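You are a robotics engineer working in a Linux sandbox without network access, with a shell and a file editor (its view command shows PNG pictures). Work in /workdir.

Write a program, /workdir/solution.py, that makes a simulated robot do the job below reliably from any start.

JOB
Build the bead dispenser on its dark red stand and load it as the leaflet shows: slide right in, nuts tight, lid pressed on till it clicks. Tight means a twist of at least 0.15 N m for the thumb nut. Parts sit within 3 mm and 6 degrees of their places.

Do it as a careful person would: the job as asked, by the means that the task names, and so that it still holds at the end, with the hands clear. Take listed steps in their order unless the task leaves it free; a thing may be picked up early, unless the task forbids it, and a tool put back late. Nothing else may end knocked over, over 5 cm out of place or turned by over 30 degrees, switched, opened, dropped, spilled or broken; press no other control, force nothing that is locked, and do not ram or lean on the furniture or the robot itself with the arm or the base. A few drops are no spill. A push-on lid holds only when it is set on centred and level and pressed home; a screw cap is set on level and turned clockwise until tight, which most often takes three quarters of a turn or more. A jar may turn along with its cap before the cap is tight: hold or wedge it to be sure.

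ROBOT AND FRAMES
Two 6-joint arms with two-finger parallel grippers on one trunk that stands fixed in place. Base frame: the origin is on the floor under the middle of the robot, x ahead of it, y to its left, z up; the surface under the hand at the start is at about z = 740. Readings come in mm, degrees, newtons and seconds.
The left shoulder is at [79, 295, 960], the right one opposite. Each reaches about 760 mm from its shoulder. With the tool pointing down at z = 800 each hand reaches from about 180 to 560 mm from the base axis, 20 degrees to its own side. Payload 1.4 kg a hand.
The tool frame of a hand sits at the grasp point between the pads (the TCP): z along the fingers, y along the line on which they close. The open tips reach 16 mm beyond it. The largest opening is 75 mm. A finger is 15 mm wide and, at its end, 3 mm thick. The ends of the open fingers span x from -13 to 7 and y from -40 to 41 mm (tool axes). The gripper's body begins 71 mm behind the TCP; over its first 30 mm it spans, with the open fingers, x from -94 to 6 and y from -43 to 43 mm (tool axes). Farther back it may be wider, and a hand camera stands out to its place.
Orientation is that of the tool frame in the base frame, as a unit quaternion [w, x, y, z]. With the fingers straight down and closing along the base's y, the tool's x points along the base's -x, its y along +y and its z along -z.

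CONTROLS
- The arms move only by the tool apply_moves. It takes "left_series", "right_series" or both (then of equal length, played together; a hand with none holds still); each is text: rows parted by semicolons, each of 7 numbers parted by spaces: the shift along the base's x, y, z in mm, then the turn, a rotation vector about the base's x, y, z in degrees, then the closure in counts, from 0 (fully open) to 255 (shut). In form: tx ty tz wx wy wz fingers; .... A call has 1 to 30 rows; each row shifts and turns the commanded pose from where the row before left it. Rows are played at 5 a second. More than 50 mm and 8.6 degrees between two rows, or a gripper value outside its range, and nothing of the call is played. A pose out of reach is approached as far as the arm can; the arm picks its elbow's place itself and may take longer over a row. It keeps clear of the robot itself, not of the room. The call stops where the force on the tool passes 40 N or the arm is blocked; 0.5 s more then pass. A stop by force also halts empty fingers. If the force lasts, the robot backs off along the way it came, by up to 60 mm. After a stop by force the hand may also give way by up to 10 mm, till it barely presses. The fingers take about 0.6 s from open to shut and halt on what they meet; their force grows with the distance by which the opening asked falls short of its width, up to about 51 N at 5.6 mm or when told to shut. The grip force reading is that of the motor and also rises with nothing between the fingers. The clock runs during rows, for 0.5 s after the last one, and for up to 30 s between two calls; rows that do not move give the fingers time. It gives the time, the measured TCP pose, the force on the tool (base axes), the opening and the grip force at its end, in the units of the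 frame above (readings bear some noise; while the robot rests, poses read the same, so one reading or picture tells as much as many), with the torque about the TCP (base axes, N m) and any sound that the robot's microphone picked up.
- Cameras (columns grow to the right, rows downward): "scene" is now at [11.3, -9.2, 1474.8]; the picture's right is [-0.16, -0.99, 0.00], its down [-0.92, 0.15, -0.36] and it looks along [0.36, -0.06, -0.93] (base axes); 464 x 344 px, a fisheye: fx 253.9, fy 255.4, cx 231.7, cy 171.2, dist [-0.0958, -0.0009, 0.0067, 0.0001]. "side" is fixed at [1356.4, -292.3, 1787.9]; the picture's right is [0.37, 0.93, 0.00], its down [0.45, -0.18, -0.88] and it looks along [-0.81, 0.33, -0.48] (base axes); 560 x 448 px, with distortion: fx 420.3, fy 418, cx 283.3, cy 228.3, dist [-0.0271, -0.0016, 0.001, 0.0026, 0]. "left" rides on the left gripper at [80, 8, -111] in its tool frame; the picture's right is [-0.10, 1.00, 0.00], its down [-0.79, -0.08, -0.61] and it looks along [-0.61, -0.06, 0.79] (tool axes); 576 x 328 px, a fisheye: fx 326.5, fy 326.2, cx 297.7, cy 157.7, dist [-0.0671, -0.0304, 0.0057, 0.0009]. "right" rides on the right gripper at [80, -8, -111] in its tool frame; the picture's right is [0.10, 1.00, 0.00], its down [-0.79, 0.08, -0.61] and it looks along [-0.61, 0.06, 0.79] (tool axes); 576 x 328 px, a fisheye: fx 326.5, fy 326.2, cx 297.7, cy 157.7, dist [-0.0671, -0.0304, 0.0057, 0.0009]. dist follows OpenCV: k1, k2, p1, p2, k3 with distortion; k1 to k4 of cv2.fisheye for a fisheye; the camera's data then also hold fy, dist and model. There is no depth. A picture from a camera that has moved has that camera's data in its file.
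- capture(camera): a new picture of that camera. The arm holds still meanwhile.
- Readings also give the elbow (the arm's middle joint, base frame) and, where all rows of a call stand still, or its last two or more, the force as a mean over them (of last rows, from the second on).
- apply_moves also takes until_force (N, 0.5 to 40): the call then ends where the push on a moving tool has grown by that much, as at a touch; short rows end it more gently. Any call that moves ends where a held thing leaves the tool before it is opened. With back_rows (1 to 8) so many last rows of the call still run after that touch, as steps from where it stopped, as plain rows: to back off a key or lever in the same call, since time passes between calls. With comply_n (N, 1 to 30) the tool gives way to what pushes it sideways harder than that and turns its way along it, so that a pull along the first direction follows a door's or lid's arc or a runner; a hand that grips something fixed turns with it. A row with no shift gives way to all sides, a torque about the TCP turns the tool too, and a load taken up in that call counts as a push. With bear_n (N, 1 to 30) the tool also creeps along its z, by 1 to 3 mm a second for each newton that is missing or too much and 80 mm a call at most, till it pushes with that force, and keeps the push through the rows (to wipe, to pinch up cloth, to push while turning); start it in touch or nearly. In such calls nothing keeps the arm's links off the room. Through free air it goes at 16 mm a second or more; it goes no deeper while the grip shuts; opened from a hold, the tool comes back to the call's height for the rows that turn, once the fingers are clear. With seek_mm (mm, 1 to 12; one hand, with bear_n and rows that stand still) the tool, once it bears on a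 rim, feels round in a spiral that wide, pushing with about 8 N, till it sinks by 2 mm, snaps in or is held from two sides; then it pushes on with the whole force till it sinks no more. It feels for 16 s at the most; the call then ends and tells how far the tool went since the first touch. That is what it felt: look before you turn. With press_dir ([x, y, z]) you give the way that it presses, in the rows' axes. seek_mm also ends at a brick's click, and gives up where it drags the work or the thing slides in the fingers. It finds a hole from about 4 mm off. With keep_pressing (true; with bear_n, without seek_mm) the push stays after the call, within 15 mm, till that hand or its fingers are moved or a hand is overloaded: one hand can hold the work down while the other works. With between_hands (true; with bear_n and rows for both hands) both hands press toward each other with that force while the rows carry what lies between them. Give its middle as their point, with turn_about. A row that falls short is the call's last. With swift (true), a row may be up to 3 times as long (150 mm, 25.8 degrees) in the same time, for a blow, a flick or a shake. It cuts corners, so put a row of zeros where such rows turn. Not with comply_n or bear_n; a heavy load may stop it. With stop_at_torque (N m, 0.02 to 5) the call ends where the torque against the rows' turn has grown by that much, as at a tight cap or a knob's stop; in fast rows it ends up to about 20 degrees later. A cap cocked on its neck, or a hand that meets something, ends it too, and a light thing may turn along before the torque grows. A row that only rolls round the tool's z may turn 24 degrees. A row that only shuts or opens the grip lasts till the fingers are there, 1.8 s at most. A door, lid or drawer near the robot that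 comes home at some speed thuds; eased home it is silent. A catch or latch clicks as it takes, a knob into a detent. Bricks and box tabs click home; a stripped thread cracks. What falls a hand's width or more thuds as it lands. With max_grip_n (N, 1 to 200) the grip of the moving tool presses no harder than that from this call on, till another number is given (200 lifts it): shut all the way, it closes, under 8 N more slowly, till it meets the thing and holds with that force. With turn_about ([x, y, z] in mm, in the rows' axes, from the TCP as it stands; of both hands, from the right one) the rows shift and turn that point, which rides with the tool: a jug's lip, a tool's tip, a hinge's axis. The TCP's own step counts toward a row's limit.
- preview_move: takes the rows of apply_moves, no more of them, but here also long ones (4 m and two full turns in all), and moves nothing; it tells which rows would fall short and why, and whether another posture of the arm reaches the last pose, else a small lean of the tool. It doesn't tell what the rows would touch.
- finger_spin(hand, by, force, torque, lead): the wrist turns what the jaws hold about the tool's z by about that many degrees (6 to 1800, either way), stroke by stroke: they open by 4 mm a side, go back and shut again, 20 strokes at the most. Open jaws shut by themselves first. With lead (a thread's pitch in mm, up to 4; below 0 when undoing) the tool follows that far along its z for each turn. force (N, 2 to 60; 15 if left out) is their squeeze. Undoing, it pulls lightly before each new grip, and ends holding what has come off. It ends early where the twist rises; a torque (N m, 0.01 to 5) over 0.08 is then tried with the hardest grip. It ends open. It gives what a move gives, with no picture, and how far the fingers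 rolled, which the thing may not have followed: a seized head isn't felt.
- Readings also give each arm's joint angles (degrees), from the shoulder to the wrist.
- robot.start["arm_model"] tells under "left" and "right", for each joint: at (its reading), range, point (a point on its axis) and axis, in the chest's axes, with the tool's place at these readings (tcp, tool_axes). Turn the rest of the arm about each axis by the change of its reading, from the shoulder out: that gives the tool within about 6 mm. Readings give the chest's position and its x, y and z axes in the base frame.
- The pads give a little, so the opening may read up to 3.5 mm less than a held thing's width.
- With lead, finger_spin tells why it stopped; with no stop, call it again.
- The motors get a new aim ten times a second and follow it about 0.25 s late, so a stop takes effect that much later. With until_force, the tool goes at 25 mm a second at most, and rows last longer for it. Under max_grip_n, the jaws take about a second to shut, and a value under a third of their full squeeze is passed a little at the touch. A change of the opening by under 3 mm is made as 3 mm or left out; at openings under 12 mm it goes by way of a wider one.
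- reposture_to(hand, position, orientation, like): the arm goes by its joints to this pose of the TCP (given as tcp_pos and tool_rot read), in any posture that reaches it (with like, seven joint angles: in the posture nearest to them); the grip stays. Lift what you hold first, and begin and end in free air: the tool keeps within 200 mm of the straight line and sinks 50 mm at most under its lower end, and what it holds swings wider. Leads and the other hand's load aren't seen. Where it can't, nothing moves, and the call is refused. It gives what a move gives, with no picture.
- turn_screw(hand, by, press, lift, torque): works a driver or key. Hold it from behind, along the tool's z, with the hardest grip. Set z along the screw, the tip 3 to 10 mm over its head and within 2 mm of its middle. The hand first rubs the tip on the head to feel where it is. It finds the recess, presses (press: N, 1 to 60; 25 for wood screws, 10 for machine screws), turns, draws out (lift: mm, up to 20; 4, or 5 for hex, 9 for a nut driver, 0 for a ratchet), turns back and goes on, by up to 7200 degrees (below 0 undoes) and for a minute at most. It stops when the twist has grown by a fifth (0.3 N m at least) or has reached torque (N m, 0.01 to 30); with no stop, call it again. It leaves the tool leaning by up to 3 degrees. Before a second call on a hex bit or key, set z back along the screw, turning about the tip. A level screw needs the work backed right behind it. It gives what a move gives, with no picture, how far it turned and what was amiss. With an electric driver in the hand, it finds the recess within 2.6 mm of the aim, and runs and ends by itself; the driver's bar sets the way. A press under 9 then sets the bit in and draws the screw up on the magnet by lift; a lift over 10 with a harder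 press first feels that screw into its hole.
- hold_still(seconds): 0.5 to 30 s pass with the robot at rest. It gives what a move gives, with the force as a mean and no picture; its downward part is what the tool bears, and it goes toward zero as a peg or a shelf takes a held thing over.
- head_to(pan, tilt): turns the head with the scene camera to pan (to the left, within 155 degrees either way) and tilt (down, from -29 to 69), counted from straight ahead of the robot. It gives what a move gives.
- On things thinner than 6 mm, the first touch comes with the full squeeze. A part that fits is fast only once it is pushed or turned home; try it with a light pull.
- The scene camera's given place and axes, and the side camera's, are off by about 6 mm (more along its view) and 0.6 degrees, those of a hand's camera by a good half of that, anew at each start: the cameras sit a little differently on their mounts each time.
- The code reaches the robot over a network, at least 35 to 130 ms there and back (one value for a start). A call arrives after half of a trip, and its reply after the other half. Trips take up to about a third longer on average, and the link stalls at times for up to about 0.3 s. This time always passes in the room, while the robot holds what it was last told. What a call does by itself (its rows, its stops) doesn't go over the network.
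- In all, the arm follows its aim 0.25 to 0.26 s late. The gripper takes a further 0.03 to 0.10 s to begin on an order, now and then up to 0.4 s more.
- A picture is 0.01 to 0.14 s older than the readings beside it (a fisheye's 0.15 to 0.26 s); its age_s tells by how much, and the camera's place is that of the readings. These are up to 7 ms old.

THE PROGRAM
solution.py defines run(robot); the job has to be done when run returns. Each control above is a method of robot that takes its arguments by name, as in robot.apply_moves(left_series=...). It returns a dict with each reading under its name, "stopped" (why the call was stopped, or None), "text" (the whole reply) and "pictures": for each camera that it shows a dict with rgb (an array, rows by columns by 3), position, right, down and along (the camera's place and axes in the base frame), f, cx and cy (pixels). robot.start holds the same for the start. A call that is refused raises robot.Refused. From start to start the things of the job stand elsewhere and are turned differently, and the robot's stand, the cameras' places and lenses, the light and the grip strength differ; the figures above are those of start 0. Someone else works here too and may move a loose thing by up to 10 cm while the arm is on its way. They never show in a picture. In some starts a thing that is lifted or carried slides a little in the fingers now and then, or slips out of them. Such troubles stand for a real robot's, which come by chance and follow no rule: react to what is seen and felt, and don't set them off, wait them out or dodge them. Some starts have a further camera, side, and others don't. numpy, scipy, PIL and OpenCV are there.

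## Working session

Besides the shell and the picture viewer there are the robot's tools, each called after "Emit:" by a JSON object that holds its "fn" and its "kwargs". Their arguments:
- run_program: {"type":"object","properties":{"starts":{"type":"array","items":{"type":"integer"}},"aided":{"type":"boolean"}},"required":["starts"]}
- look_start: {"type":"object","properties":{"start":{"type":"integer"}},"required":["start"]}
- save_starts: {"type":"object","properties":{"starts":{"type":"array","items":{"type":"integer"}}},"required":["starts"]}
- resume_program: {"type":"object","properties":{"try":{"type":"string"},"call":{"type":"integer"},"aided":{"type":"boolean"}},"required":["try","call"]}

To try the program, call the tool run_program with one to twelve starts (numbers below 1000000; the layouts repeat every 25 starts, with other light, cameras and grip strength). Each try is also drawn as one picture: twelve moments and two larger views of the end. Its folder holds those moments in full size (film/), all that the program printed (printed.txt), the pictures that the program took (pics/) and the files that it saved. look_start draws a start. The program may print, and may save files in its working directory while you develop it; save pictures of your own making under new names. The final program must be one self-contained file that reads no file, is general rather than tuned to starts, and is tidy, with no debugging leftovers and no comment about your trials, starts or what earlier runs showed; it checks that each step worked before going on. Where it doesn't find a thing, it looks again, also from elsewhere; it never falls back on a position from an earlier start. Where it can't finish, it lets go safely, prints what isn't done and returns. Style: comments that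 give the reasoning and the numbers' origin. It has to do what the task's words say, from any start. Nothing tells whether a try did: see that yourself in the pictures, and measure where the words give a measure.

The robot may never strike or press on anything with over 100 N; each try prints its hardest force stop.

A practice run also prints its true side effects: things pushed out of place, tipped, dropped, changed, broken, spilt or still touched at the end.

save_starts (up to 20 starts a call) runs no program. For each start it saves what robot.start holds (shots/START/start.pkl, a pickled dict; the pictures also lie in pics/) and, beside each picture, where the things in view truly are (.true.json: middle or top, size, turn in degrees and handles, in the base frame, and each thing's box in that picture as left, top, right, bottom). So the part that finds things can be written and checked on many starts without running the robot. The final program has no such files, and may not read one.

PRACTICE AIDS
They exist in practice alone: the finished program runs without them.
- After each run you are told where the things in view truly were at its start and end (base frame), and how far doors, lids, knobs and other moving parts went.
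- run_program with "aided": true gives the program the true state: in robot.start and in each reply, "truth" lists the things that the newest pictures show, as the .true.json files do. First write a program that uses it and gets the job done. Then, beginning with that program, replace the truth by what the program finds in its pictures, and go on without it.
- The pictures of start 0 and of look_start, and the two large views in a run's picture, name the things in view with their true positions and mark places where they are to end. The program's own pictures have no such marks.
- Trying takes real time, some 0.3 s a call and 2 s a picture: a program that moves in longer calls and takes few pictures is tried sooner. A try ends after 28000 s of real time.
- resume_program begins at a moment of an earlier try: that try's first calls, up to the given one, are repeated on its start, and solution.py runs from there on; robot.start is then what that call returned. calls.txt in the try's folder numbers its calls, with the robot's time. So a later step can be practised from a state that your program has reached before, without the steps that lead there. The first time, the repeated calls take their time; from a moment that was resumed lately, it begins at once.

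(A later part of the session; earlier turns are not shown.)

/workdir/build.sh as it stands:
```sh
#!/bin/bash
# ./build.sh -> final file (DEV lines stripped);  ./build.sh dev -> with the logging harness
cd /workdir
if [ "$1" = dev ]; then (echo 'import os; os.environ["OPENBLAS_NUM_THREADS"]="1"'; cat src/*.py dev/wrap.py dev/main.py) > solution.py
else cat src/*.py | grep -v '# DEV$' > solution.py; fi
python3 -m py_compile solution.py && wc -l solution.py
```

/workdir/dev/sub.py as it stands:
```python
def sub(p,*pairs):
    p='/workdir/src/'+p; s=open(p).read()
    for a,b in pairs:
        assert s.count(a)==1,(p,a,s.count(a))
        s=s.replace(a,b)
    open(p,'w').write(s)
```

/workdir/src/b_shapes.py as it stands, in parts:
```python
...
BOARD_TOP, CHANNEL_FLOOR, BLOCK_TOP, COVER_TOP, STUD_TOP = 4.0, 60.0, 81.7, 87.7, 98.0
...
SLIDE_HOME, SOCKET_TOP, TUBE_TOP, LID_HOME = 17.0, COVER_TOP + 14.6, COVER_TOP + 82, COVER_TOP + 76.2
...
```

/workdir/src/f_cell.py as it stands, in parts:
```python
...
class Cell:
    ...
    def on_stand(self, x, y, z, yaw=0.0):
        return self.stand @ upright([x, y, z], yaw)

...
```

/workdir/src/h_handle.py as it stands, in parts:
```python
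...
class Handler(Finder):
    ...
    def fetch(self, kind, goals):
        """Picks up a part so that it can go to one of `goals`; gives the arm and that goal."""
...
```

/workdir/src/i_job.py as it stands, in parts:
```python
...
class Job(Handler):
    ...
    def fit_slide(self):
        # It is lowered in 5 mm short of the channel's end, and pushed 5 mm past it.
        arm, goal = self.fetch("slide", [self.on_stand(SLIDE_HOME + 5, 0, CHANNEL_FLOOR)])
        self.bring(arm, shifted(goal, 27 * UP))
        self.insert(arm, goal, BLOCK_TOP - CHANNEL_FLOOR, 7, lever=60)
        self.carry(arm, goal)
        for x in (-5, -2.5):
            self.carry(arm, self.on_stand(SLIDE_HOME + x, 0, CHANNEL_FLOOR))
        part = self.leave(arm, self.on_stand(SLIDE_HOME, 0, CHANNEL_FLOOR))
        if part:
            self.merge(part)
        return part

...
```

```bash
cd /workdir; sed -n 1,220p src/b_shapes.py
```

```text
# -------------------------------------------------------------------- shapes
# A shape is a set of convex solids, each of one colour, and of edges. Edge
# samples are rows of point, tangent and a flag: a crease (1) shows even with
# the same colour on both sides; other edges count only where colours differ.

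NOTHING, RED, WOOD, PURPLE, GREEN, DARK, BRASS, WHITE, CLEAR, HAND = range(10)
FACETS = 24


def solid(planes):
    """Pads a convex solid's planes (outward normal, offset) to a common count."""
    planes = np.asarray(planes, float)
    return planes[np.minimum(np.arange(FACETS + 2), len(planes) - 1)]


def box(x0, x1, y0, y1, z0, z1):
    return solid([[-1, 0, 0, x0], [1, 0, 0, -x1], [0, -1, 0, y0],
                  [0, 1, 0, -y1], [0, 0, -1, z0], [0, 0, 1, -z1]])


def cylinder(r, z0, z1, x=0.0, y=0.0, taper=0.0):
    """An upright cylinder; with `taper` its radius shrinks by that much toward the top."""
    a = np.arange(FACETS) * 2 * np.pi / FACETS
    c, s, k = np.cos(a), np.sin(a), taper / (z1 - z0)
    return solid(np.vstack([np.c_[c, s, k + 0 * a, -0.996 * r - c * x - s * y - k * z0],
                            [[0, 0, -1, z0], [0, 0, 1, -z1]]]))


def hull(points):
    return solid(np.unique(ConvexHull(points).equations.round(5), axis=0))


def line(a, b, n, trim=3.0, crease=0):
    a, b = np.array(a, float), np.array(b, float)
    t = (b - a) / norm(b - a)
    along = np.linspace(trim, norm(b - a) - trim, n)
    return np.c_[a + along[:, None] * t, np.tile([*t, crease], (n, 1))]


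def outline(corners, z, trim=3.0, crease=0):
    sides = zip(corners, corners[1:] + corners[:1])
    return np.vstack([line((*a, z), (*b, z), 3 + int(norm(np.subtract(a, b)) / 7), trim, crease)
                      for a, b in sides])


def corners_of(x0, x1, y0, y1):
    return [(x0, y0), (x1, y0), (x1, y1), (x0, y1)]


def circle(r, z, x=0.0, y=0.0, n=36, crease=0):
    a = np.arange(n) * 2 * np.pi / n
    c, s = np.cos(a), np.sin(a)
    return np.c_[x + r * c, y + r * s, z + 0 * a, -s, c, 0 * a, crease + 0 * a]


class Shape:
    """Solids and edges in a frame of their own, with z = 0 at the underside."""

    def __init__(self):
        self.solids, self.colours, self.edges, self.rounds, self.ball = [], [], [], [], None

    def block(self, colour, x0, x1, y0, y1, z0, z1, trim=3.0):
        self.add(colour, box(x0, x1, y0, y1, z0, z1))
        corners = corners_of(x0, x1, y0, y1)
        self.edges += [outline(corners, z0, trim), outline(corners, z1, trim)]
        if z1 - z0 > 15:
            self.edges += [line((*c, z0), (*c, z1), int((z1 - z0) / 5)) for c in corners]
        return self

    def round(self, colour, r, z0, z1, x=0.0, y=0.0, crease=0):
        self.add(colour, cylinder(r, z0, z1, x, y))
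        n = 40 if r > 9 else 20 if r > 5 else 10
        self.edges += [circle(r, z0, x, y, n, crease), circle(r, z1, x, y, n, crease)]
        self.rounds.append((r, z0, z1, x, y))
        return self

    def bevel(self, colour, r, z0, z1, taper, crease=0):
        self.edges.append(circle(r - taper, z1, crease=crease))
        return self.add(colour, cylinder(r, z0, z1, taper=taper))

    def rim(self, r, z):
        self.edges.append(circle(r, z, n=28, crease=1))
        return self

    def hole(self, r, z, x=0.0, y=0.0):
        self.edges.append(circle(r, z, x, y, 28 if r > 9 else 12))
        return self.add(DARK, cylinder(r, z - 0.1, z + 0.05, x, y))

    def add(self, colour, planes):
        self.solids.append(planes)
        self.colours.append(colour)
        return self

    def joined(self, other, offset):
        """This shape with another one set on it."""
        new = Shape()
        new.solids = self.solids + [s @ pose(-np.array(offset)) for s in other.solids]
        new.colours = self.colours + other.colours
        new.edges = self.edges + [e + [*offset, 0, 0, 0, 0] for e in other.edges]
        x, y, z = offset
        new.rounds = self.rounds + [np.add(r, (0, z, z, x, y)) for r in other.rounds]
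        return new

    def seen_from(self, eye):
        """Edge samples and solids; round things' flanks depend on the viewpoint."""
        edges, solids, colours = list(self.edges), list(self.solids), list(self.colours)
        for r, z0, z1, x, y in self.rounds:
            d = eye[:2] - [x, y]
            spread = np.arccos(min(1.0, r / max(norm(d), 1e-6)))
            for a in np.arctan2(d[1], d[0]) + np.array([spread, -spread]):
                foot = (x + r * np.cos(a), y + r * np.sin(a))
                edges.append(line((*foot, z0), (*foot, z1), 2 + int((z1 - z0) / 4), 1.0))
        if self.ball:
            # A ball looks like a disc that faces the eye.
            r = self.ball
            d = norm(eye - r * UP)
            z = (eye - r * UP) / d
            x = np.cross(z, [0.6, 0.8, 0.0])
            x /= norm(x)
            T = pose(r * UP + z * r * r / d, np.c_[x, np.cross(z, x), z])
            rim = circle(r * np.sqrt(1 - (r / d) ** 2), 0)
            edges.append(np.c_[apply(T, rim[:, :3]), rim[:, 3:6] @ T[:3, :3].T, rim[:, 6]])
            solids.append(cylinder(r, -0.1, 0.1) @ inv(T))
            colours.append(PURPLE)
        return np.vstack(edges), np.array(solids), colours


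# The stand's frame: origin on the table under the middle of the block, x along
# the channel toward its open end, y away from the side with the chute.
BOARD_TOP, CHANNEL_FLOOR, BLOCK_TOP, COVER_TOP, STUD_TOP = 4.0, 60.0, 81.7, 87.7, 98.0
STUDS = ((45.0, 28.0), (-45.0, -28.0))
RING, RING_TOP = (33.7, -75.7), 9.0
SLIDE_HOME, SOCKET_TOP, TUBE_TOP, LID_HOME = 17.0, COVER_TOP + 14.6, COVER_TOP + 82, COVER_TOP + 76.2
NUT_TOP, NUT_STARTED = 13.9, 5.3    # a nut's height, and how far up it is where its thread starts
BEAD = 9.7                          # a bead's radius


def stand_shape():
    s = Shape()
    s.add(WOOD, box(-75, 75, -107.8, 49.8, 0, BOARD_TOP))
    s.edges.append(outline(corners_of(-75, 75, -107.8, 49.8), BOARD_TOP, 4))
    s.add(RED, box(-59.8, 59.8, -39.8, 39.8, BOARD_TOP, CHANNEL_FLOOR))
    for wall in ((-59.8, 59.8, -39.8, -17.5), (-59.8, 59.8, 17.5, 39.8), (-59.8, -50.3, -20, 20)):
        s.add(RED, box(*wall, CHANNEL_FLOOR, BLOCK_TOP))
    corners = corners_of(-59.8, 59.8, -39.8, 39.8)
    channel = [(59.8, 17.5), (-50.3, 17.5), (-50.3, -17.5), (59.8, -17.5)]
    s.edges += [outline(corners, BOARD_TOP, 4), outline(corners, BLOCK_TOP - 0.2)]
    s.edges += [line((*a, BLOCK_TOP - 0.2), (*b, BLOCK_TOP - 0.2), 10, 4, crease=1)
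                for a, b in zip(channel, channel[1:])]
    s.edges += [line((*c, BOARD_TOP), (*c, BLOCK_TOP), 14, 4) for c in corners]
    s.add(PURPLE, box(20.5, 47.5, -53, -30, BOARD_TOP, 30))
    for x, y in STUDS:
        s.round(WHITE, 3, BLOCK_TOP, STUD_TOP, x, y)
    return s.hole(11.6, CHANNEL_FLOOR, 34.0)


def slide_shape():
    s = Shape().block(WOOD, -67.4, 67.4, -16.9, 16.9, 0, 21.4).hole(11.3, 21.4, -17.5)
    return s.round(PURPLE, 7.8, 27.5, 35.8, 56.5).add(PURPLE, cylinder(6.5, 21.4, 37, 56.5))


def cover_shape():
    s = Shape().block(PURPLE, -58, 58, -40, 40, 0, 6, trim=8).round(PURPLE, 17.8, 6, 20.6)
    return s.hole(14.2, 20.6).rim(17.79, 20.6)


def nut_shape():
    s = Shape().round(BRASS, 10.75, 5.45, NUT_TOP).hole(3.13, NUT_TOP).rim(10.74, NUT_TOP)
    return s.round(BRASS, 6.95, 0, 5.45).hole(3.13, 0.04).rim(6.94, 0)


def cup_shape():
    return Shape().round(GREEN, 22, 0, 18.1).rim(19.3, 18.1)


def tube_shape():
    s = Shape().round(CLEAR, 13.8, 0, 70.9).round(WHITE, 20, 70.9, 76.2)
    return s.round(WHITE, 17.4, 76.2, 82).rim(14.9, 82)


def lid_shape():
    return Shape().round(PURPLE, 20.6, 0, 10.6).bevel(PURPLE, 20.6, 10.6, 12.9, 1.5, crease=1)


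def bead_shape():
    s = Shape()
    s.ball = BEAD
    return s


def finger_shape(opening):
    """The fingers' outline from the hand camera, in the hand frame."""
    s = Shape()
    for side in (1, -1):
        def at(x, out, z):
            return x, side * (opening / 2 + out), z - PINCH[2, 3]
        s.edges += [line(at(6.6, 2.6, 12.4), at(6.6, 5.4, -3), 10, 0, 1),
                    line(at(6.6, 6.85, -12), at(6.6, 11.6, -24), 6, 0, 1),
                    line(at(-19.85, 0.6, 0), at(-33.8, 0.6, -22), 12, 0, 1),
                    line(at(6.1, 0.6, 13.9), at(6.1, 1.2, 13.9), 4, 0, 1)]
    return s.add(HAND, box(0, 1, 0, 1, -400, -399))


@functools.lru_cache(maxsize=64)
def hand_solids(opening):
    """What the hand hides from its own camera, 1.5 mm larger all round."""
    solids = [box(-94, 8.5, -70, 70, -110, -62)]
    profile = ((8.5, -1.2, 17), (8.5, 4, 17), (-5, -1.2, 17), (-5, 4, 17), (-21, -1.2, 1),
               (8.5, -1.2, -60), (8.5, 24, -60), (8.5, 22, -40), (-62, -1.2, -60), (-62, 22, -60))
    for side in (1, -1):
        solids.append(hull([(x, side * (opening / 2 + out), z - PINCH[2, 3])
                            for x, out, z in profile]))
    return np.array(solids)


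SHAPES = {"slide": slide_shape(), "cover": cover_shape(), "nut": nut_shape(), "cup": cup_shape(),
          "tube": tube_shape(), "bead": bead_shape(), "lid": lid_shape(),
          "rest": Shape().block(WOOD, -75, 75, -25, 25, 0, 12)}
```

```bash
cd /workdir; cat src/a_geom.py | head -60; cat dev/wrap.py | head -60
```

```text
"""Builds the bead dispenser on its stand and loads it, in the leaflet's order.

Steps: slide, cover, two thumb nuts, catch cup, tube, three beads, lid.

The arms' readings are off by millimetres and degrees, while the fits have
about half a millimetre of play. So the stand, which is screwed to the table,
serves as a calibration target: every part is found, gripped and lined up by
fitting its outline in the hand cameras' pictures. The stand often lies beyond
the reach of a hand that points straight down, so grips lean; a part is set
down with the lean that it was picked up with and so stays level.

Units are mm and degrees. Poses are 4x4 matrices, in the base frame unless
said otherwise. The sizes of the stand, the parts and the hand were measured
by fitting their outlines in pictures from several sides.
"""
import collections
import functools
import itertools
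import time

import cv2
import numpy as np
from scipy.optimize import least_squares
from scipy.spatial import ConvexHull
from scipy.spatial.transform import Rotation

TABLE = 740.0
UP = np.array([0.0, 0.0, 1.0])


# ------------------------------------------------------------------ geometry

def rot(vector):
    flat = Rotation.from_rotvec(np.radians(vector).reshape(-1, 3)).as_matrix()
    return flat.reshape(np.shape(vector) + (3,))


def rotvec(R):
    return np.degrees(Rotation.from_matrix(R).as_rotvec())


def pose(p=(0, 0, 0), R=np.eye(3)):
    p, R = np.asarray(p, float), np.asarray(R, float)
    T = np.zeros(np.broadcast_shapes(p.shape[:-1], R.shape[:-2]) + (4, 4))
    T[..., :3, :3], T[..., :3, 3], T[..., 3, 3] = R, p, 1
    return T


def upright(p, yaw=0.0):
    return pose(p, rot(np.multiply.outer(yaw, UP)))


def inv(T):
    return np.linalg.inv(T)


def apply(T, points):
    return np.asarray(points, float) @ np.swapaxes(T[..., :3, :3], -1, -2) + (
        T[..., None, :3, 3] if T.ndim > 2 else T[:3, 3])



# ---- dev harness
import pickle, os, time, traceback
np.set_printoptions(precision=2,suppress=True,linewidth=170)
class Logged:
    def __init__(s,robot,replay=None):
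        s._r=robot; s.Refused=robot.Refused; s.start=robot.start; s.log=[('start',{},s._pack(robot.start))]; s.truth=robot.start.get('truth')
    def _pack(s,r):
        r=dict(r)
        if 'pictures' in r:
            r['pictures']={k:dict(p,rgb=cv2.imencode('.png',p['rgb'])[1].tobytes()) for k,p in r['pictures'].items()}
        return r
    def __getattr__(s,name):
        def call(**kw):
            try: r=getattr(s._r,name)(**kw)
            except s.Refused as e:
                s.log.append((name,kw,('refused',str(e)))); print('REFUSED',name,e); raise
            s.log.append((name,kw,s._pack(r)))
            if 'truth' in r: s.truth=r['truth']
            return r
        return call
    def note(s,k,v): s.log.append(('note',k,v))
    def save(s): pickle.dump(s.log,open('log.pkl','wb'))
```

```bash
cd /workdir/dev; cat > /tmp/e.py <<'EOF'
from sub import sub
sub('i_job.py',
("""        # It is lowered in 5 mm short of the channel's end, and pushed 5 mm past it.
        arm, goal = self.fetch("slide", [self.on_stand(SLIDE_HOME + 5, 0, CHANNEL_FLOOR)])""",
"""        # Its far end is hard to see, so it is lowered in 10 mm short of the channel's
        # end and then pushed 6 mm past it; the arm gives by that much.
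        arm, goal = self.fetch("slide", [self.on_stand(SLIDE_HOME + 10, 0, CHANNEL_FLOOR)])"""),
("for x in (-5, -2.5):","for x in (-6, -2.5):"))
EOF
PYTHONPATH=. python3 /tmp/e.py; cd ..; ./build.sh dev
```

```text
2341 solution.py
```

Emit:
{"fn": "run_program", "kwargs": {"starts": [168,152,153,156,157,159], "aided": true}}

```text
start 168: the program ran to its end; ended at 1129 s after 776 calls; force stops 0; side effects: none; picture: runs/036_start168/film.png
truly, at the start (base frame, mm): dispenser slide middle [364.0, 478.0, 759.0], turned -132.0 degrees; dispenser cover middle [560.0, 473.0, 750.0], turned -162.0 degrees; dispenser tube middle [509.0, -146.0, 781.0], turned 39.0 degrees; catch cup middle [583.0, -144.0, 749.0], turned 17.0 degrees; gumball bead middle [422.0, 42.0, 750.0], turned -53.0 degrees; gumball bead middle [485.0, -24.0, 762.0], turned -19.0 degrees; gumball bead middle [530.0, -58.0, 762.0], turned 66.0 degrees; thumb nut middle [359.0, 242.0, 747.0], turned 156.0 degrees; thumb nut middle [561.0, 309.0, 747.0], turned 162.0 degrees; dispenser lid middle [635.0, -34.0, 746.0], turned 30.0 degrees; capsule cup middle [535.0, -298.0, 754.0], turned -90.0 degrees; puffy flower charm middle [594.0, -385.0, 746.0], turned -60.0 degrees; puffy heart charm middle [605.0, -450.0, 746.0], turned -85.0 degrees; puffy butterfly charm middle [601.0, -510.0, 746.0], turned -78.0 degrees; bead rest middle [503.0, 5.0, 747.0], turned -80.0 degrees; capsule cup middle [615.0, -300.0, 754.0], turned -90.0 degrees
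truly, at the end (base frame, mm): dispenser slide middle [555.0, 162.0, 819.0], turned -90.0 degrees; dispenser cover middle [555.0, 179.0, 832.0], turned 91.0 degrees; dispenser tube middle [556.0, 179.0, 868.0], turned 110.0 degrees; catch cup middle [479.0, 147.0, 753.0], turned -32.0 degrees; gumball bead middle [557.0, 178.0, 829.0], turned 72.0 degrees; gumball bead middle [555.0, 180.0, 849.0], turned 81.0 degrees; thumb nut middle [583.0, 135.0, 834.0], turned 177.0 degrees; thumb nut middle [527.0, 225.0, 834.0], turned -97.0 degrees; dispenser lid middle [556.0, 179.0, 910.0], turned 23.0 degrees

start 152: the program ran to its end; ended at 1289 s after 843 calls; force stops 0; side effects: none; picture: runs/036_start152/film.png
truly, at the start (base frame, mm): dispenser slide middle [445.0, 218.0, 759.0], turned 172.0 degrees; dispenser cover middle [643.0, 270.0, 750.0], turned -59.0 degrees; dispenser tube middle [526.0, -206.0, 781.0], turned 151.0 degrees; catch cup middle [576.0, -349.0, 749.0], turned 116.0 degrees; gumball bead middle [418.0, -58.0, 762.0], turned -36.0 degrees; gumball bead middle [382.0, -129.0, 750.0], turned 36.0 degrees; gumball bead middle [472.0, -279.0, 750.0], turned 12.0 degrees; thumb nut middle [493.0, 161.0, 747.0], turned 75.0 degrees; thumb nut middle [682.0, 97.0, 747.0], turned -153.0 degrees; dispenser lid middle [636.0, -162.0, 746.0], turned 64.0 degrees; capsule cup middle [585.0, -498.0, 754.0], turned -90.0 degrees
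truly, at the end (base frame, mm): dispenser slide middle [605.0, -38.0, 819.0], turned -90.0 degrees; dispenser cover middle [604.0, -20.0, 832.0], turned -90.0 degrees; dispenser tube middle [605.0, -20.0, 868.0], turned 151.0 degrees; catch cup middle [530.0, -54.0, 753.0], turned 82.0 degrees; gumball bead middle [607.0, -21.0, 810.0], turned 40.0 degrees; thumb nut middle [633.0, -65.0, 834.0], turned 4.0 degrees; thumb nut middle [577.0, 25.0, 834.0], turned 164.0 degrees; dispenser lid middle [605.0, -20.0, 910.0], turned 66.0 degrees

start 153: the program ran to its end; ended at 1190 s after 781 calls; force stops 0; side effects: none; picture: runs/036_start153/film.png
truly, at the start (base frame, mm): dispenser slide middle [402.0, 277.0, 759.0], turned 88.0 degrees; dispenser cover middle [628.0, 183.0, 750.0], turned 76.0 degrees; dispenser tube middle [552.0, -107.0, 781.0], turned 164.0 degrees; catch cup middle [306.0, -82.0, 749.0], turned -45.0 degrees; gumball bead middle [492.0, -2.0, 754.0], turned -109.0 degrees; gumball bead middle [452.0, -139.0, 762.0], turned -141.0 degrees; gumball bead middle [405.0, -196.0, 750.0], turned 139.0 degrees; thumb nut middle [413.0, 54.0, 747.0], turned -170.0 degrees; thumb nut middle [518.0, 218.0, 747.0], turned -85.0 degrees; dispenser lid middle [491.0, -271.0, 746.0], turned 12.0 degrees; capsule cup middle [535.0, -448.0, 754.0], turned -90.0 degrees; capsule cup middle [580.0, -375.0, 754.0], turned -90.0 degrees; puffy flower charm middle [594.0, -535.0, 746.0], turned -60.0 degrees; capsule cup middle [615.0, -450.0, 754.0], turned -90.0 degrees; bead rest middle [470.0, -152.0, 747.0], turned -92.0 degrees; puffy heart charm middle [605.0, -600.0, 746.0], turned -85.0 degrees
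truly, at the end (base frame, mm): dispenser slide middle [555.0, 12.0, 819.0], turned -90.0 degrees; dispenser cover middle [555.0, 29.0, 832.0], turned 91.0 degrees; dispenser tube middle [556.0, 29.0, 868.0], turned 164.0 degrees; catch cup middle [480.0, -4.0, 753.0], turned 40.0 degrees; gumball bead middle [556.0, 30.0, 849.0], turned 64.0 degrees; thumb nut middle [527.0, 75.0, 834.0], turned 175.0 degrees; thumb nut middle [583.0, -15.0, 834.0], turned -57.0 degrees; dispenser lid middle [556.0, 29.0, 910.0], turned 12.0 degrees; capsule cup middle [535.0, -448.0, 754.0], turned -90.0 degrees

start 156: the program ran to its end; ended at 1182 s after 784 calls; force stops 0; side effects: none; picture: runs/036_start156/film.png
truly, at the start (base frame, mm): dispenser slide middle [459.0, 402.0, 759.0], turned -57.0 degrees; dispenser cover middle [602.0, 404.0, 750.0], turned 3.0 degrees; dispenser tube middle [623.0, 4.0, 781.0], turned 101.0 degrees; catch cup middle [621.0, -98.0, 749.0], turned -79.0 degrees; gumball bead middle [488.0, 43.0, 750.0], turned 149.0 degrees; gumball bead middle [381.0, -11.0, 750.0], turned 134.0 degrees; gumball bead middle [435.0, -143.0, 750.0], turned -100.0 degrees; thumb nut middle [329.0, 240.0, 747.0], turned -69.0 degrees; thumb nut middle [520.0, 286.0, 747.0], turned -145.0 degrees; dispenser lid middle [556.0, -52.0, 746.0], turned -81.0 degrees; capsule cup middle [535.0, -348.0, 754.0], turned -90.0 degrees; puffy flower charm middle [594.0, -435.0, 746.0], turned -60.0 degrees; capsule cup middle [580.0, -275.0, 754.0], turned -90.0 degrees; capsule cup middle [615.0, -350.0, 754.0], turned -90.0 degrees; puffy heart charm middle [605.0, -500.0, 746.0], turned -85.0 degrees; puffy butterfly charm middle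 [601.0, -560.0, 746.0], turned -78.0 degrees
truly, at the end (base frame, mm): dispenser slide middle [555.0, 112.0, 819.0], turned -90.0 degrees; dispenser cover middle [556.0, 129.0, 832.0], turned -90.0 degrees; dispenser tube middle [556.0, 129.0, 868.0], turned 103.0 degrees; catch cup middle [479.0, 95.0, 753.0], turned -100.0 degrees; gumball bead middle [557.0, 128.0, 829.0], turned -160.0 degrees; gumball bead middle [553.0, 131.0, 810.0], turned -174.0 degrees; gumball bead middle [556.0, 130.0, 849.0], turned -151.0 degrees; thumb nut middle [527.0, 175.0, 834.0], turned 33.0 degrees; thumb nut middle [583.0, 85.0, 834.0], turned -127.0 degrees; dispenser lid middle [556.0, 129.0, 910.0], turned -85.0 degrees

start 157: the program ran to its end; ended at 1249 s after 808 calls; force stops 0; side effects: none; picture: runs/036_start157/film.png
truly, at the start (base frame, mm): dispenser slide middle [521.0, 411.0, 759.0], turned 100.0 degrees; dispenser cover middle [659.0, 350.0, 750.0], turned 105.0 degrees; dispenser tube middle [561.0, -235.0, 781.0], turned 10.0 degrees; catch cup middle [632.0, 2.0, 749.0], turned -97.0 degrees; gumball bead middle [487.0, 57.0, 750.0], turned 97.0 degrees; gumball bead middle [450.0, -8.0, 750.0], turned 1.0 degrees; gumball bead middle [451.0, -76.0, 750.0], turned -139.0 degrees; thumb nut middle [397.0, 242.0, 747.0], turned 141.0 degrees; thumb nut middle [479.0, 241.0, 747.0], turned -159.0 degrees; dispenser lid middle [591.0, -140.0, 746.0], turned 2.0 degrees; capsule cup middle [585.0, -348.0, 754.0], turned -90.0 degrees; bead rest middle [525.0, -55.0, 747.0], turned -90.0 degrees; puffy flower charm middle [644.0, -435.0, 746.0], turned -60.0 degrees; capsule cup middle [630.0, -275.0, 754.0],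 turned -90.0 degrees
truly, at the end (base frame, mm): dispenser slide middle [605.0, 112.0, 819.0], turned -90.0 degrees; dispenser cover middle [604.0, 129.0, 832.0], turned 90.0 degrees; dispenser tube middle [605.0, 129.0, 868.0], turned -119.0 degrees; catch cup middle [530.0, 96.0, 753.0], turned -8.0 degrees; gumball bead middle [603.0, 130.0, 810.0], turned -138.0 degrees; gumball bead middle [606.0, 129.0, 830.0], turned -71.0 degrees; gumball bead middle [603.0, 129.0, 850.0], turned -98.0 degrees; thumb nut middle [577.0, 175.0, 834.0], turned 166.0 degrees; thumb nut middle [633.0, 85.0, 834.0], turned -119.0 degrees; dispenser lid middle [605.0, 129.0, 910.0], turned 73.0 degrees

start 159: the program ran to its end; ended at 1078 s after 705 calls; force stops 0; side effects: none; picture: runs/036_start159/film.png
truly, at the start (base frame, mm): dispenser slide middle [623.0, -14.0, 759.0], turned -27.0 degrees; dispenser cover middle [741.0, -208.0, 750.0], turned 107.0 degrees; dispenser tube middle [395.0, -518.0, 781.0], turned 140.0 degrees; catch cup middle [238.0, -474.0, 749.0], turned -43.0 degrees; gumball bead middle [345.0, -313.0, 750.0], turned -80.0 degrees; gumball bead middle [371.0, -387.0, 762.0], turned 147.0 degrees; gumball bead middle [355.0, -431.0, 764.0], turned -132.0 degrees; thumb nut middle [440.0, -93.0, 747.0], turned 97.0 degrees; thumb nut middle [579.0, -206.0, 747.0], turned -157.0 degrees; dispenser lid middle [490.0, -439.0, 746.0], turned 141.0 degrees; bead rest middle [388.0, -394.0, 747.0], turned -132.0 degrees; capsule cup middle [286.0, -605.0, 754.0], turned -135.0 degrees; capsule cup middle [203.0, -624.0, 754.0], turned -135.0 degrees; capsule cup middle [258.0, -682.0, 754.0], turned -135.0 degrees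; dispenser leaflet middle [632.0, -580.0, 873.0], turned -137.0 degrees; puffy flower charm middle [184.0, -728.0, 746.0], turned -105.0 degrees
truly, at the end (base frame, mm): dispenser slide middle [543.0, -313.0, 819.0], turned -135.0 degrees; dispenser cover middle [555.0, -301.0, 832.0], turned 45.0 degrees; dispenser tube middle [556.0, -301.0, 868.0], turned 150.0 degrees; catch cup middle [478.0, -271.0, 753.0], turned 28.0 degrees; gumball bead middle [556.0, -299.0, 810.0], turned 21.0 degrees; gumball bead middle [556.0, -300.0, 849.0], turned -86.0 degrees; gumball bead middle [555.0, -302.0, 830.0], turned -81.0 degrees; thumb nut middle [543.0, -352.0, 834.0], turned 41.0 degrees; thumb nut middle [567.0, -249.0, 834.0], turned -68.0 degrees; dispenser lid middle [556.0, -301.0, 910.0], turned 166.0 degrees; capsule cup middle [203.0, -624.0, 754.0], turned -135.0 degrees; capsule cup middle [286.0, -605.0, 754.0], turned -135.0 degrees; capsule cup middle [258.0, -682.0, 754.0], turned -135.0 degrees; puffy flower charm middle [184.0, -728.0, 746.0], turned -105.0 degrees; puffy heart charm middle [145.0, -781.0, 746.0], turned -130.0 degrees; bead rest middle [389.0, -395.0, 747.0], turned -132.0 degrees
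```

```bash
cd /workdir; python3 dev/brief.py runs/036_*
```

```text
== runs/036_start152
slide: ASIDE l7.1/0 r7.1/35 peck1 c0.95 | cover: l9.5/45 peck1 c0.67 | nut 1: r11.5/45 g0.29 peck1 c0.71 T(r50) 6.3t,3h | nut 2: l12.5/45 g1.09 peck1 c0.92 T(l50) 6.1t,3h | catch cup: r6.0/30 peck1 c0.67 | tube: r14.4/45 peck2 c0.6 | bead 1: r5.8/0 c0.57 | bead 2: r6.1/0 c0.49 | bead 3: r7.0/0 c0.48 | count of the beads: pile0.78 | lid: r12.0/45 F0.2 peck1 F5.0 peck1 F3.7 peck1 F7.1 peck1 F4.6 peck1 F0.1 peck1 F7.0 c0.85 c0.85 <Done: the dispenser is built and loaded.>
== runs/036_start153
slide: ASIDE l6.6/0 r6.6/30 peck1 c0.95 | cover: l6.1/30 peck1 c0.72 | nut 1: l10.7/40 g0.24 peck1 c0.72 T(l50) 6.4t,3h | nut 2: l4.7/0 g-0.88 peck1 c0.77 T(l25) 6.1t,3h | catch cup: ASIDE l19.9/40 wide l6.0/30 peck1 c0.72 | tube: l12.7/40 wide peck2 c0.44 | bead 1: l4.8/0 c0.56 | bead 2: r5.8/0 c0.59 | bead 3: r7.8/0 c0.62 | count of the beads: pile0.36 | lid: r11.5/45 F5.2 peck1 F2.3 peck1 F11.6 c0.84 <Done: the dispenser is built and loaded.>
== runs/036_start156
slide: l6.2/30 peck1 c0.94 | cover: l6.1/30 peck1 c0.75 | nut 1: l9.6/35 g-0.19 peck1 c0.76 T(l50) 6.2t,3h | nut 2: l3.3/0 g-2.43 peck1 c0.76 T(l15) 6.1t,3h | catch cup: r7.0/35 peck2 c0.8 | tube: l13.3/40 <tube: it isn't where it was> r18.0/50 peck2 deep-7.19 c0.59 | bead 1: l4.3/0 c0.5 | bead 2: l6.5/10 c0.51 | bead 3: l7.5/30 c0.45 | count of the beads: pile0.17 pile0.77 | lid: l9.3/35 F8.3 peck1 F2.7 peck1 F11.3 c0.77 <Done: the dispenser is built and loaded.>
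== runs/036_start157
slide: ASIDE l8.0/0 l8.0/40 peck1 c0.95 | cover: l7.1/35 peck1 deep-8.02 c0.78 | nut 1: l11.1/40 g0.11 peck1 c0.74 T(l50) 6.0t,3h | nut 2: l7.6/25 g0.18 peck1 c0.87 T(l35) 6.1t,3h | catch cup: r10.0/45 <cup: it rode up in the fingers, and needs a new grip> l7.5/35 peck1 c0.76 | tube: ASIDE r9.7/0 l9.4/35 peck1 c0.43 | bead 1: l4.9/0 c0.4 | bead 2: l4.9/0 c0.53 | bead 3: l7.4/25 c0.47 | count of the beads: pile0.48 | lid: ASIDE r14.6/25 l9.6/40 F1.9 peck1 F18.9 c0.83 <Done: the dispenser is built and loaded.>
== runs/036_start159
slide: r10.2/50 peck1 c0.98 | cover: ASIDE r10.2/0 r12.3/50 peck1 c0.63 | nut 1: r2.8/0 g-1.44 peck1 c0.92 T(r10) 6.2t,3h | nut 2: r4.4/0 g-1.85 peck1 c0.59 T(r25) 6.1t,3h | catch cup: r5.0/-15 peck1 c0.82 | tube: r4.6/20 peck1 c0.67 | bead 1: r3.4/0 c0.69 | bead 2: r5.1/0 c0.69 | bead 3: r5.3/0 c0.6 | count of the beads: pile0.78 | lid: r6.6/25 F5.1 peck1 F6.8 c0.82 <Done: the dispenser is built and loaded.>
== runs/036_start168
slide: l5.3/25 peck3 c0.92 | cover: l5.1/25 peck1 c0.78 | nut 1: l8.6/30 g-0.58 peck1 c0.72 T(l40) 6.2t,3h | nut 2: l3.0/0 g-1.77 peck1 c0.76 T(l10) 6.1t,3h | catch cup: r11.3/40 peck1 c0.75 | tube: ASIDE r5.6/0 l5.6/25 peck1 c0.56 | bead 1: l3.9/0 c0.67 | bead 2: l8.3/25 c0.63 | bead 3: l8.8/35 c0.67 | count of the beads: pile0.61 | lid: l14.0/45 F2.8 peck1 F12.4 c0.76 <Done: the dispenser is built and loaded.>
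```

```bash
cd /workdir; awk '/STEP lid/{f=1} f' runs/036_start152/out.txt | grep -v "held" | cut -c1-150 | head -120
```

```text
STEP lid 999.3 #714
TAKE lid right 12.0 45 115 [ 629.25 -151.22  739.53] #714
  refit 0.87 0.87 72 [ 3.64  2.38  0.79 -0.11  0.18  0.  ] #716
  refit 0.92 0.92 69 [ 0.44 -1.08  0.09 -0.03 -0.01  0.  ] #718
  refit 0.84 0.84 67 [ 0.07 -0.64  0.34  0.04 -0.07  0.  ] #723
  closed 40.0 [-0.15  0.02 -1.71] #724
  sight 93 [ 24.81 -54.63   0.     0.     0.     0.  ] #726
  mouth 0.28 92 [ 0.99 -2.48  0.73] #730
  line [-1.35  1.15  0.55  0.49  0.04  0.05] TRUE [ 3.9 -4.4  2.9] tilt 1 #735
  line [ 0.35  1.45  1.17  0.38  0.09 -0.01] TRUE [ 3.6 -3.7  2.6] tilt 1 #739
  line [ 1.23 -0.41  1.23 -0.04 -0.18  0.05] TRUE [ 4.4 -3.9  2.6] tilt 1 #745
     low 12.5 [-1.35 -1.33 -2.69 -0.2   0.26  0.1 ] [6.3, 3.5, 1.3] #746
     low 10.7 [-0.51 -0.71 -0.6  -0.2   0.26  0.08] [-8.2, -4.3, -1.2] #747
     low 8.9 [-0.07 -0.39  0.58 -0.24  0.25  0.17] [-6.1, -3.3, -1.0] #748
     low 7.1 [ 3.2   1.31  2.31  0.38 -0.78  0.12] [5.7, 2.2, 2.8] #749
     low 5.3 [ 2.52  1.27  3.51  0.39 -1.04  0.17] [-7.6, -3.3, -0.5] #750
     low 3.6 [ 2.16  1.22  5.39  0.49 -1.02  0.25] [0.5, 0.5, 0.7] #751
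     low 1.8 [ 1.47  0.83  6.85  0.34 -0.89 -0.14] [-4.1, -2.9, 0.2] #752
  PECK [-1.09 -0.5 ] at [0.38 0.33 6.63] TRUE [ 4.4 -5.9  6.6] tilt 0 #752
  line [ 1.52  0.09  0.43 -0.03 -0.13 -0.11] TRUE [ 3.6 -4.   1.8] tilt 1 #758
  line [0.02 0.99 0.24 0.26 0.04 0.26] TRUE [ 3.8 -3.5  2.6] tilt 1 #763
     low 11.3 [-0.78  0.72 -1.7   0.25  0.1   0.36] [-0.6, -0.6, -0.5] #764
     low 9.5 [-0.01  0.07 -0.1   0.05 -0.05 -0.03] [2.1, 0.3, 0.7] #765
     low 7.6 [ 0.95  0.62  1.45  0.34 -0.4   0.12] [6.5, 3.8, 2.7] #766
     low 5.7 [ 2.53  1.02  3.1   0.47 -0.85 -0.  ] [5.4, 1.5, 4.6] #767
     low 3.8 [ 2.12  0.79  4.47  0.45 -0.75  0.02] [-4.6, -3.3, -0.3] #768
     low 1.9 [ 2.21  1.2   6.59  0.46 -1.01  0.07] [6.3, 2.2, 5.0] #769
  PECK [-2.56 -1.23] at [-0.36 -0.02  6.49] TRUE [ 3.8 -6.5  5.6] tilt 0 #769
  line [ 0.79 -0.44 -1.37 -0.22  0.22 -0.29] TRUE [ 3.5 -3.4  2. ] tilt 1 #774
     low 9.7 [ 0.41 -0.49 -0.39 -0.06 -0.02 -0.08] [7.4, 3.4, 3.1] #775
     low 7.8 [ 1.66  0.13  1.62  0.14 -0.5  -0.03] [8.5, 4.5, 3.1] #776
     low 5.8 [ 1.76  0.87  3.41  0.28 -0.95 -0.15] [7.9, 3.7, 2.9] #777
     low 3.9 [ 0.76  0.37  4.41  0.36 -0.57 -0.13] [-8.3, -2.8, -1.5] #778
     low 1.9 [ 0.33  0.28  5.91  0.11 -0.35  0.  ] [-4.5, -2.5, 1.9] #779
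     low 0.0 [ 1.98  0.88  8.02  0.36 -0.83 -0.03] [2.7, 1.2, 3.7] #780
  PECK [0.77 0.4 ] at [2.75 1.28 6.02] TRUE [ 5.5 -5.4  4. ] tilt 0 #780
  line [ 0.79  0.42  1.37  0.09 -0.14 -0.16] TRUE [ 3.7 -3.7  2.8] tilt 1 #784
     low 12.6 [-1.23 -0.61 -1.32 -0.11  0.25 -0.11] [4.9, 2.4, 0.5] #785
     low 10.8 [-0.9  -0.66 -0.24 -0.23  0.33 -0.16] [-2.7, -1.5, -0.5] #786
     low 9.0 [-0.75 -0.52  0.56 -0.23  0.33 -0.16] [-5.8, -2.1, -0.4] #787
     low 7.2 [ 1.82  1.4   2.69  0.33 -0.55  0.13] [7.3, 3.8, 4.5] #788
     low 5.4 [ 2.11  1.05  3.71  0.38 -0.8   0.17] [4.6, 2.3, 4.6] #789
     low 3.6 [ 1.79  1.02  5.11  0.38 -0.8   0.15] [4.8, 1.6, 4.2] #790
     low 1.8 [ 0.72  0.68  5.96  0.31 -0.45  0.17] [-4.3, -1.6, 2.5] #791
     low 0.0 [ 1.56  0.84  7.79  0.36 -0.7   0.18] [4.6, 2.1, 7.1] #792
  PECK [-3.44 -1.54] at [-1.88 -0.7   5.79] TRUE [ 4.7 -4.7  6.8] tilt 0 #792
  line [ 0.8   0.5   0.2   0.01 -0.09 -0.17] TRUE [ 3.8 -3.9  2.6] tilt 1 #795
     low 11.3 [-0.55 -0.25 -0.65 -0.17  0.21 -0.11] [-2.2, -0.8, 0.1] #796
     low 9.4 [-0.5  -0.14  0.74 -0.17  0.21 -0.12] [1.5, 0.2, 0.9] #797
     low 7.5 [ 2.08  1.39  1.54  0.42 -0.56  0.13] [4.8, 3.2, 1.9] #798
     low 5.7 [ 2.08  1.33  2.95  0.49 -0.7   0.03] [-0.6, -1.0, 0.6] #799
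     low 3.8 [ 2.25  1.23  4.64  0.51 -0.81  0.03] [0.1, 1.1, 2.6] #800
     low 1.9 [ 1.52  0.91  6.31  0.38 -0.68 -0.06] [-5.3, -2.8, 0.7] #801
     low 0.0 [ 2.19  1.35  8.45  0.67 -1.04  0.09] [5.3, 2.7, 4.6] #802
  PECK [0.34 0.21] at [2.53 1.56 6.45] TRUE [ 4.8 -5.9  5.6] tilt 0 #802
  line [ 0.94  1.12  3.96  0.36 -0.34 -0.05] TRUE [ 3.5 -3.1  2.4] tilt 0 #808
  line [ 1.93  0.75  1.53  0.08 -0.32 -0.02] TRUE [ 2.9 -3.1  1.9] tilt 1 #814
  line [ 0.6   0.19  0.67  0.01 -0.03 -0.11] TRUE [ 3.4 -3.4  2.1] tilt 1 #820
     low 11.7 [-1.49 -0.8  -0.96 -0.1   0.3   0.04] [4.8, 2.2, 1.9] #821
     low 9.8 [-1.06 -0.56  0.5  -0.1   0.3   0.04] [-2.0, -2.1, 1.0] #822
     low 7.8 [ 0.05 -0.27  0.74 -0.23  0.38 -0.  ] [-6.5, -2.4, -1.5] #823
     low 5.9 [ 1.73  1.02  2.18  0.13 -0.33  0.07] [5.8, 3.6, 5.2] #824
     low 3.9 [ 1.11  0.14  0.63  0.02 -0.31  0.02] [3.7, 2.0, 3.2] #825
     low 2.0 [ 1.45  0.56  2.51  0.22 -0.53 -0.05] [6.2, 2.7, 3.1] #826
     low 0.0 [ 1.29  0.52  4.04  0.16 -0.28 -0.03] [-6.6, -3.9, 0.1] #827
  PECK [-4.04 -2.09] at [-2.75 -1.56  2.04] TRUE [ 3.4 -4.4 10.1] tilt 1 #827
     low 36.1 [ 1.09  0.43  2.5   0.16 -0.28 -0.03] [3.1, 1.8, 2.4] #828
     low 34.2 [ 1.29  0.38  3.93  0.22 -0.53 -0.03] [5.0, 2.1, 3.8] #829
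     low 32.3 [ 0.8   0.47  5.45  0.3  -0.62  0.11] [4.7, 1.9, 4.3] #830
     low 30.4 [ 0.49  0.03  6.71  0.13 -0.39 -0.24] [-5.2, -2.8, 0.2] #831
     low 28.5 [ 1.05  0.66  8.23  0.19 -0.42 -0.06] [-7.4, -3.7, 2.4] #832
     low 26.6 [ 1.6   0.53  9.96  0.3  -0.72 -0.19] [3.5, 2.3, 6.1] #833
     low 24.7 [ 2.22  0.83 11.17  0.31 -0.77 -0.16] [1.4, 0.8, 7.8] #834
     low 22.8 [ 1.89  1.09 13.19  0.39 -0.86 -0.03] [1.6, 1.1, 9.1] #835
     low 20.9 [ 0.12 -0.05 13.61  0.21 -0.27 -0.14] [-7.4, -3.8, 7.0] #836
  left lid 0.85 72 [-3.74 -2.    1.17  0.78 -0.38  0.  ] TRUE [ 2.6 -3.8  1.6] tilt 0 #840
  left lid 0.85 80 [-1.28  0.33  0.42  0.56 -1.5  -0.  ] TRUE [ 0.2 -1.5  0.8] tilt 0 #842
Done: the dispenser is built and loaded. #842
cpu 33.596111669 #843
```

```bash
cd /workdir; awk '/STEP slide/{f=1} /STEP cover/{f=0} f' runs/036_start168/out.txt | grep -v -E "held|     low" | cut -c1-150 | head -40
```

```text
STEP slide 104.0 #41
TAKE slide left 5.3 25 65 [369.97 488.59 741.82] #41
  refit 0.9 0.9 81 [ 3.37 -3.   -1.2   0.03 -0.11  0.28] #43
  refit 0.93 0.93 95 [-0.26 -0.03 -0.42 -0.17 -0.11  0.09] #45
  refit 0.96 0.96 94 [ 0.23  0.17 -0.09 -0.07 -0.13  0.06] #49
  closed 14.6 [-0.66  0.13 -0.16] #50
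  sight 27 [25.09 54.5  40.    0.    0.    0.  ] #52
  line [ 1.58 -0.32 -0.51  0.27 -0.16 -0.12] TRUE [-1.1 -1.5  2.7] tilt 1 #62
  line [-1.91  0.87 -1.09  0.35  0.18 -0.06] TRUE [-1.3 -1.8  3.1] tilt 0 #68
  line [ 2.78 -2.01 -0.36 -0.13  0.17 -0.19] TRUE [-0.5 -1.2  0.8] tilt 0 #74
  PECK [0. 0.] False at [ 0.01 -0.28  0.7 ] [2.2, -3.5, 7.3] TRUE [ 0.1 -2.3 -0.3] tilt 1 #81
  PECK [0. 0.] True at [2.54 0.18 0.58] [3.4, -3.0, 8.2] TRUE [-0.5 -0.6  0.2] tilt 1 #87
  line [ 0.42  1.06 -1.54 -0.44  0.16 -0.12] TRUE [-0.7 -0.4  0.7] tilt 1 #93
  line [ 1.17  1.06 -0.36 -0.22  0.04 -0.26] TRUE [-0.6 -0.7  0.8] tilt 0 #97
  line [ 0.23 -0.52 -0.35 -0.08 -0.02 -0.1 ] TRUE [-0.  -0.7 -0.2] tilt 0 #101
  PECK [1.08 0.02] False at [ 0.26 -0.06 -3.54] [-1.5, 0.7, 2.0] TRUE [-0.3  0.4 -0.1] tilt 1 #108
  DEEP [ -0.02  -0.2  -12.81] TRUE [-0.4  0.   0.2] tilt 1 #114
  left slide 0.92 66 [ 0.21 -0.27  0.03 -0.25 -0.49  0.23] TRUE [-0.3  0.  -0.5] tilt 0 #121
```

```bash
cd /workdir; cat dev/topple.py; cat dev/main.py
```

```text
def _topple(robot):
    job=Job(robot); job.prepare(); rng=np.random.default_rng(int(job.stand[0,3]*1000))
    S=job.on_stand
    goals={'nut':(S(*STUDS[0],COVER_TOP),25),'tube':(S(0,0,COVER_TOP),30)}
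    def tru(kind):
        robot.capture(camera='scene'); r=robot.hold_still(seconds=.5)
        return [(t['centre'],t['tilt']) for t in r['truth'] if KIND.get(t['name'])==kind]
    def get(kind):
        for _ in range(6):
            try: return job.fetch(kind,[goals[kind][0]])
            except Lost as e:
                print('Looking again for',e,tru(kind)); job.look_again(e.part)
        raise Stuck('six')
    for kind in ('tube','nut','tube','nut','tube'):
        try:
            print('STEP',kind)
            arm,goal=get(kind); part=arm.held
            if kind=='tube':
                path=route(arm,arm.hand,shifted(goal,goals[kind][1]*UP)@inv(arm.grasp),job.balls(arm),job.obstacles())
                n=len(path); chosen=sorted({1,2,*range(4,n-3,3),n-3,n-2,n-1}&set(range(n)))
                aims=[arm.aim]
                for T in path[chosen]: aims+=between(arm.side,aims[-1],arm.unbiased(T),40)
                aims=aims[1:31]; k=rng.integers(0,max(1,len(aims)-5)); aims=aims[:k+3]; rows=[]
                for i,aim in enumerate(aims):
                    step=difference(aim@inv(PINCH),arm.aim@inv(PINCH)); arm.aim=aim
                    rows.append(' '.join(f'{v:.3f}' for v in step)+f' {255 if i<k else closure_for(GRIPS[kind][1]+12)}')
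                r=robot.apply_moves(**{arm.side+'_series':'; '.join(rows)}); arm.take(r); arm.closure=closure_for(GRIPS[kind][1]+12)
                arm.unhand()
            else:
                job.put_back(arm); job.look_again(part)
                part=min((p for p in job.parts if p.kind=='nut'),key=lambda p:norm(p.T[:3,3]-part.T[:3,3]))
                c=grip_costs(arm,'nut',part.T,job.obstacles(part))[:,LEANS==45].ravel()
                job.take(part,Plan(0,arm,YAWS[c.argmin()],45))
                yaw=yaw_of(arm.hand@upright([0,0,0],90))+90
                H=hand_at([*arm.hand[:2,3],TABLE+60],yaw,-35); job.travel(arm,H); arm.go(shifted(H,-46*UP)); job.let_go(arm)
                job.parts=[p for p in job.parts if p.kind!='nut' or p is part]; TOPS['nut']=(1,)+TOPS['nut'][1:]
            robot.hold_still(seconds=4); job.park(arm)
            print('DROP',kind,part.T[:3,3].round(),tru(kind))
            job.look_again(part)
            arm,goal=get(kind); print('RECOVERED',tru(kind)); job.look_again(job.put_back(arm))
        except (Lost,Stuck) as e:
            print('skip',kind,e,tru(kind))
            if isinstance(e,Lost): job.look_again(e.part)
            elif job.missing(kind): TOPS[kind]=(0,)+TOPS[kind][1:]
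_run=_topple

KIND={'dispenser slide':'slide','dispenser cover':'cover','dispenser tube':'tube','catch cup':'cup','gumball bead':'bead','thumb nut':'nut','dispenser lid':'lid','bead rest':'rest'}
HH={'nut':7,'tube':41,'lid':6.5,'cup':9.3,'cover':10.4,'slide':18.5,'bead':9.7}
def _true_error(c,part):
    """believed minus true in the stand frame (needs the stand's true place from tmp/true_stands.json), then true tilt"""
    R=c.robot
    if not R.truth: return ''
    import json
    TS=json.load(open('/workdir/tmp/true_stands.json'))
    t=min(TS,key=lambda t:norm(np.subtract(t[:2],c.stand[:2,3])))
    if norm(np.subtract(t[:2],c.stand[:2,3]))>22: return ''
    S=upright([*t[:2],TABLE],t[2]); P=apply(inv(c.stand)@part.T,[0,0,HH[part.kind]])
    L=[(P-apply(inv(S),t['centre']),t['tilt']) for t in R.truth if KIND.get(t['name'])==part.kind]
    if not L: return ''
    e,tilt=min(L,key=lambda e:norm(e[0])); return f'TRUE {e.round(1)} tilt {tilt}'
Handler.true_error=_true_error
_run=run
def run(robot):
    import contextlib,sys
    cv2.setNumThreads(1)
    if type(robot).__name__!='Fake':
        import resource; resource.setrlimit(resource.RLIMIT_DATA,(1500<<20,1500<<20))
    if type(robot).__name__!='Fake' and robot.start['clock']>0:
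        pics={k:robot.capture(camera=k)['pictures'][k] for k in SIDE}
        class P:
            def __getattr__(s,n,r=robot): return getattr(r,n)
        start=dict(robot.hold_still(seconds=.5),pictures=pics); robot=P(); robot.start=start
    R=Logged(robot)
    import builtins
    globals()['print']=lambda *a,**k: builtins.print(*a,f'#{len(R.log)-1}',**k)
    with open('out.txt','w',buffering=1) as f, contextlib.redirect_stdout(sys.stdout if type(robot).__name__=='Fake' else f):
        try: _run(R)
        except Exception: traceback.print_exc(file=sys.stdout)
        print('cpu',time.process_time())
    R.save()
```

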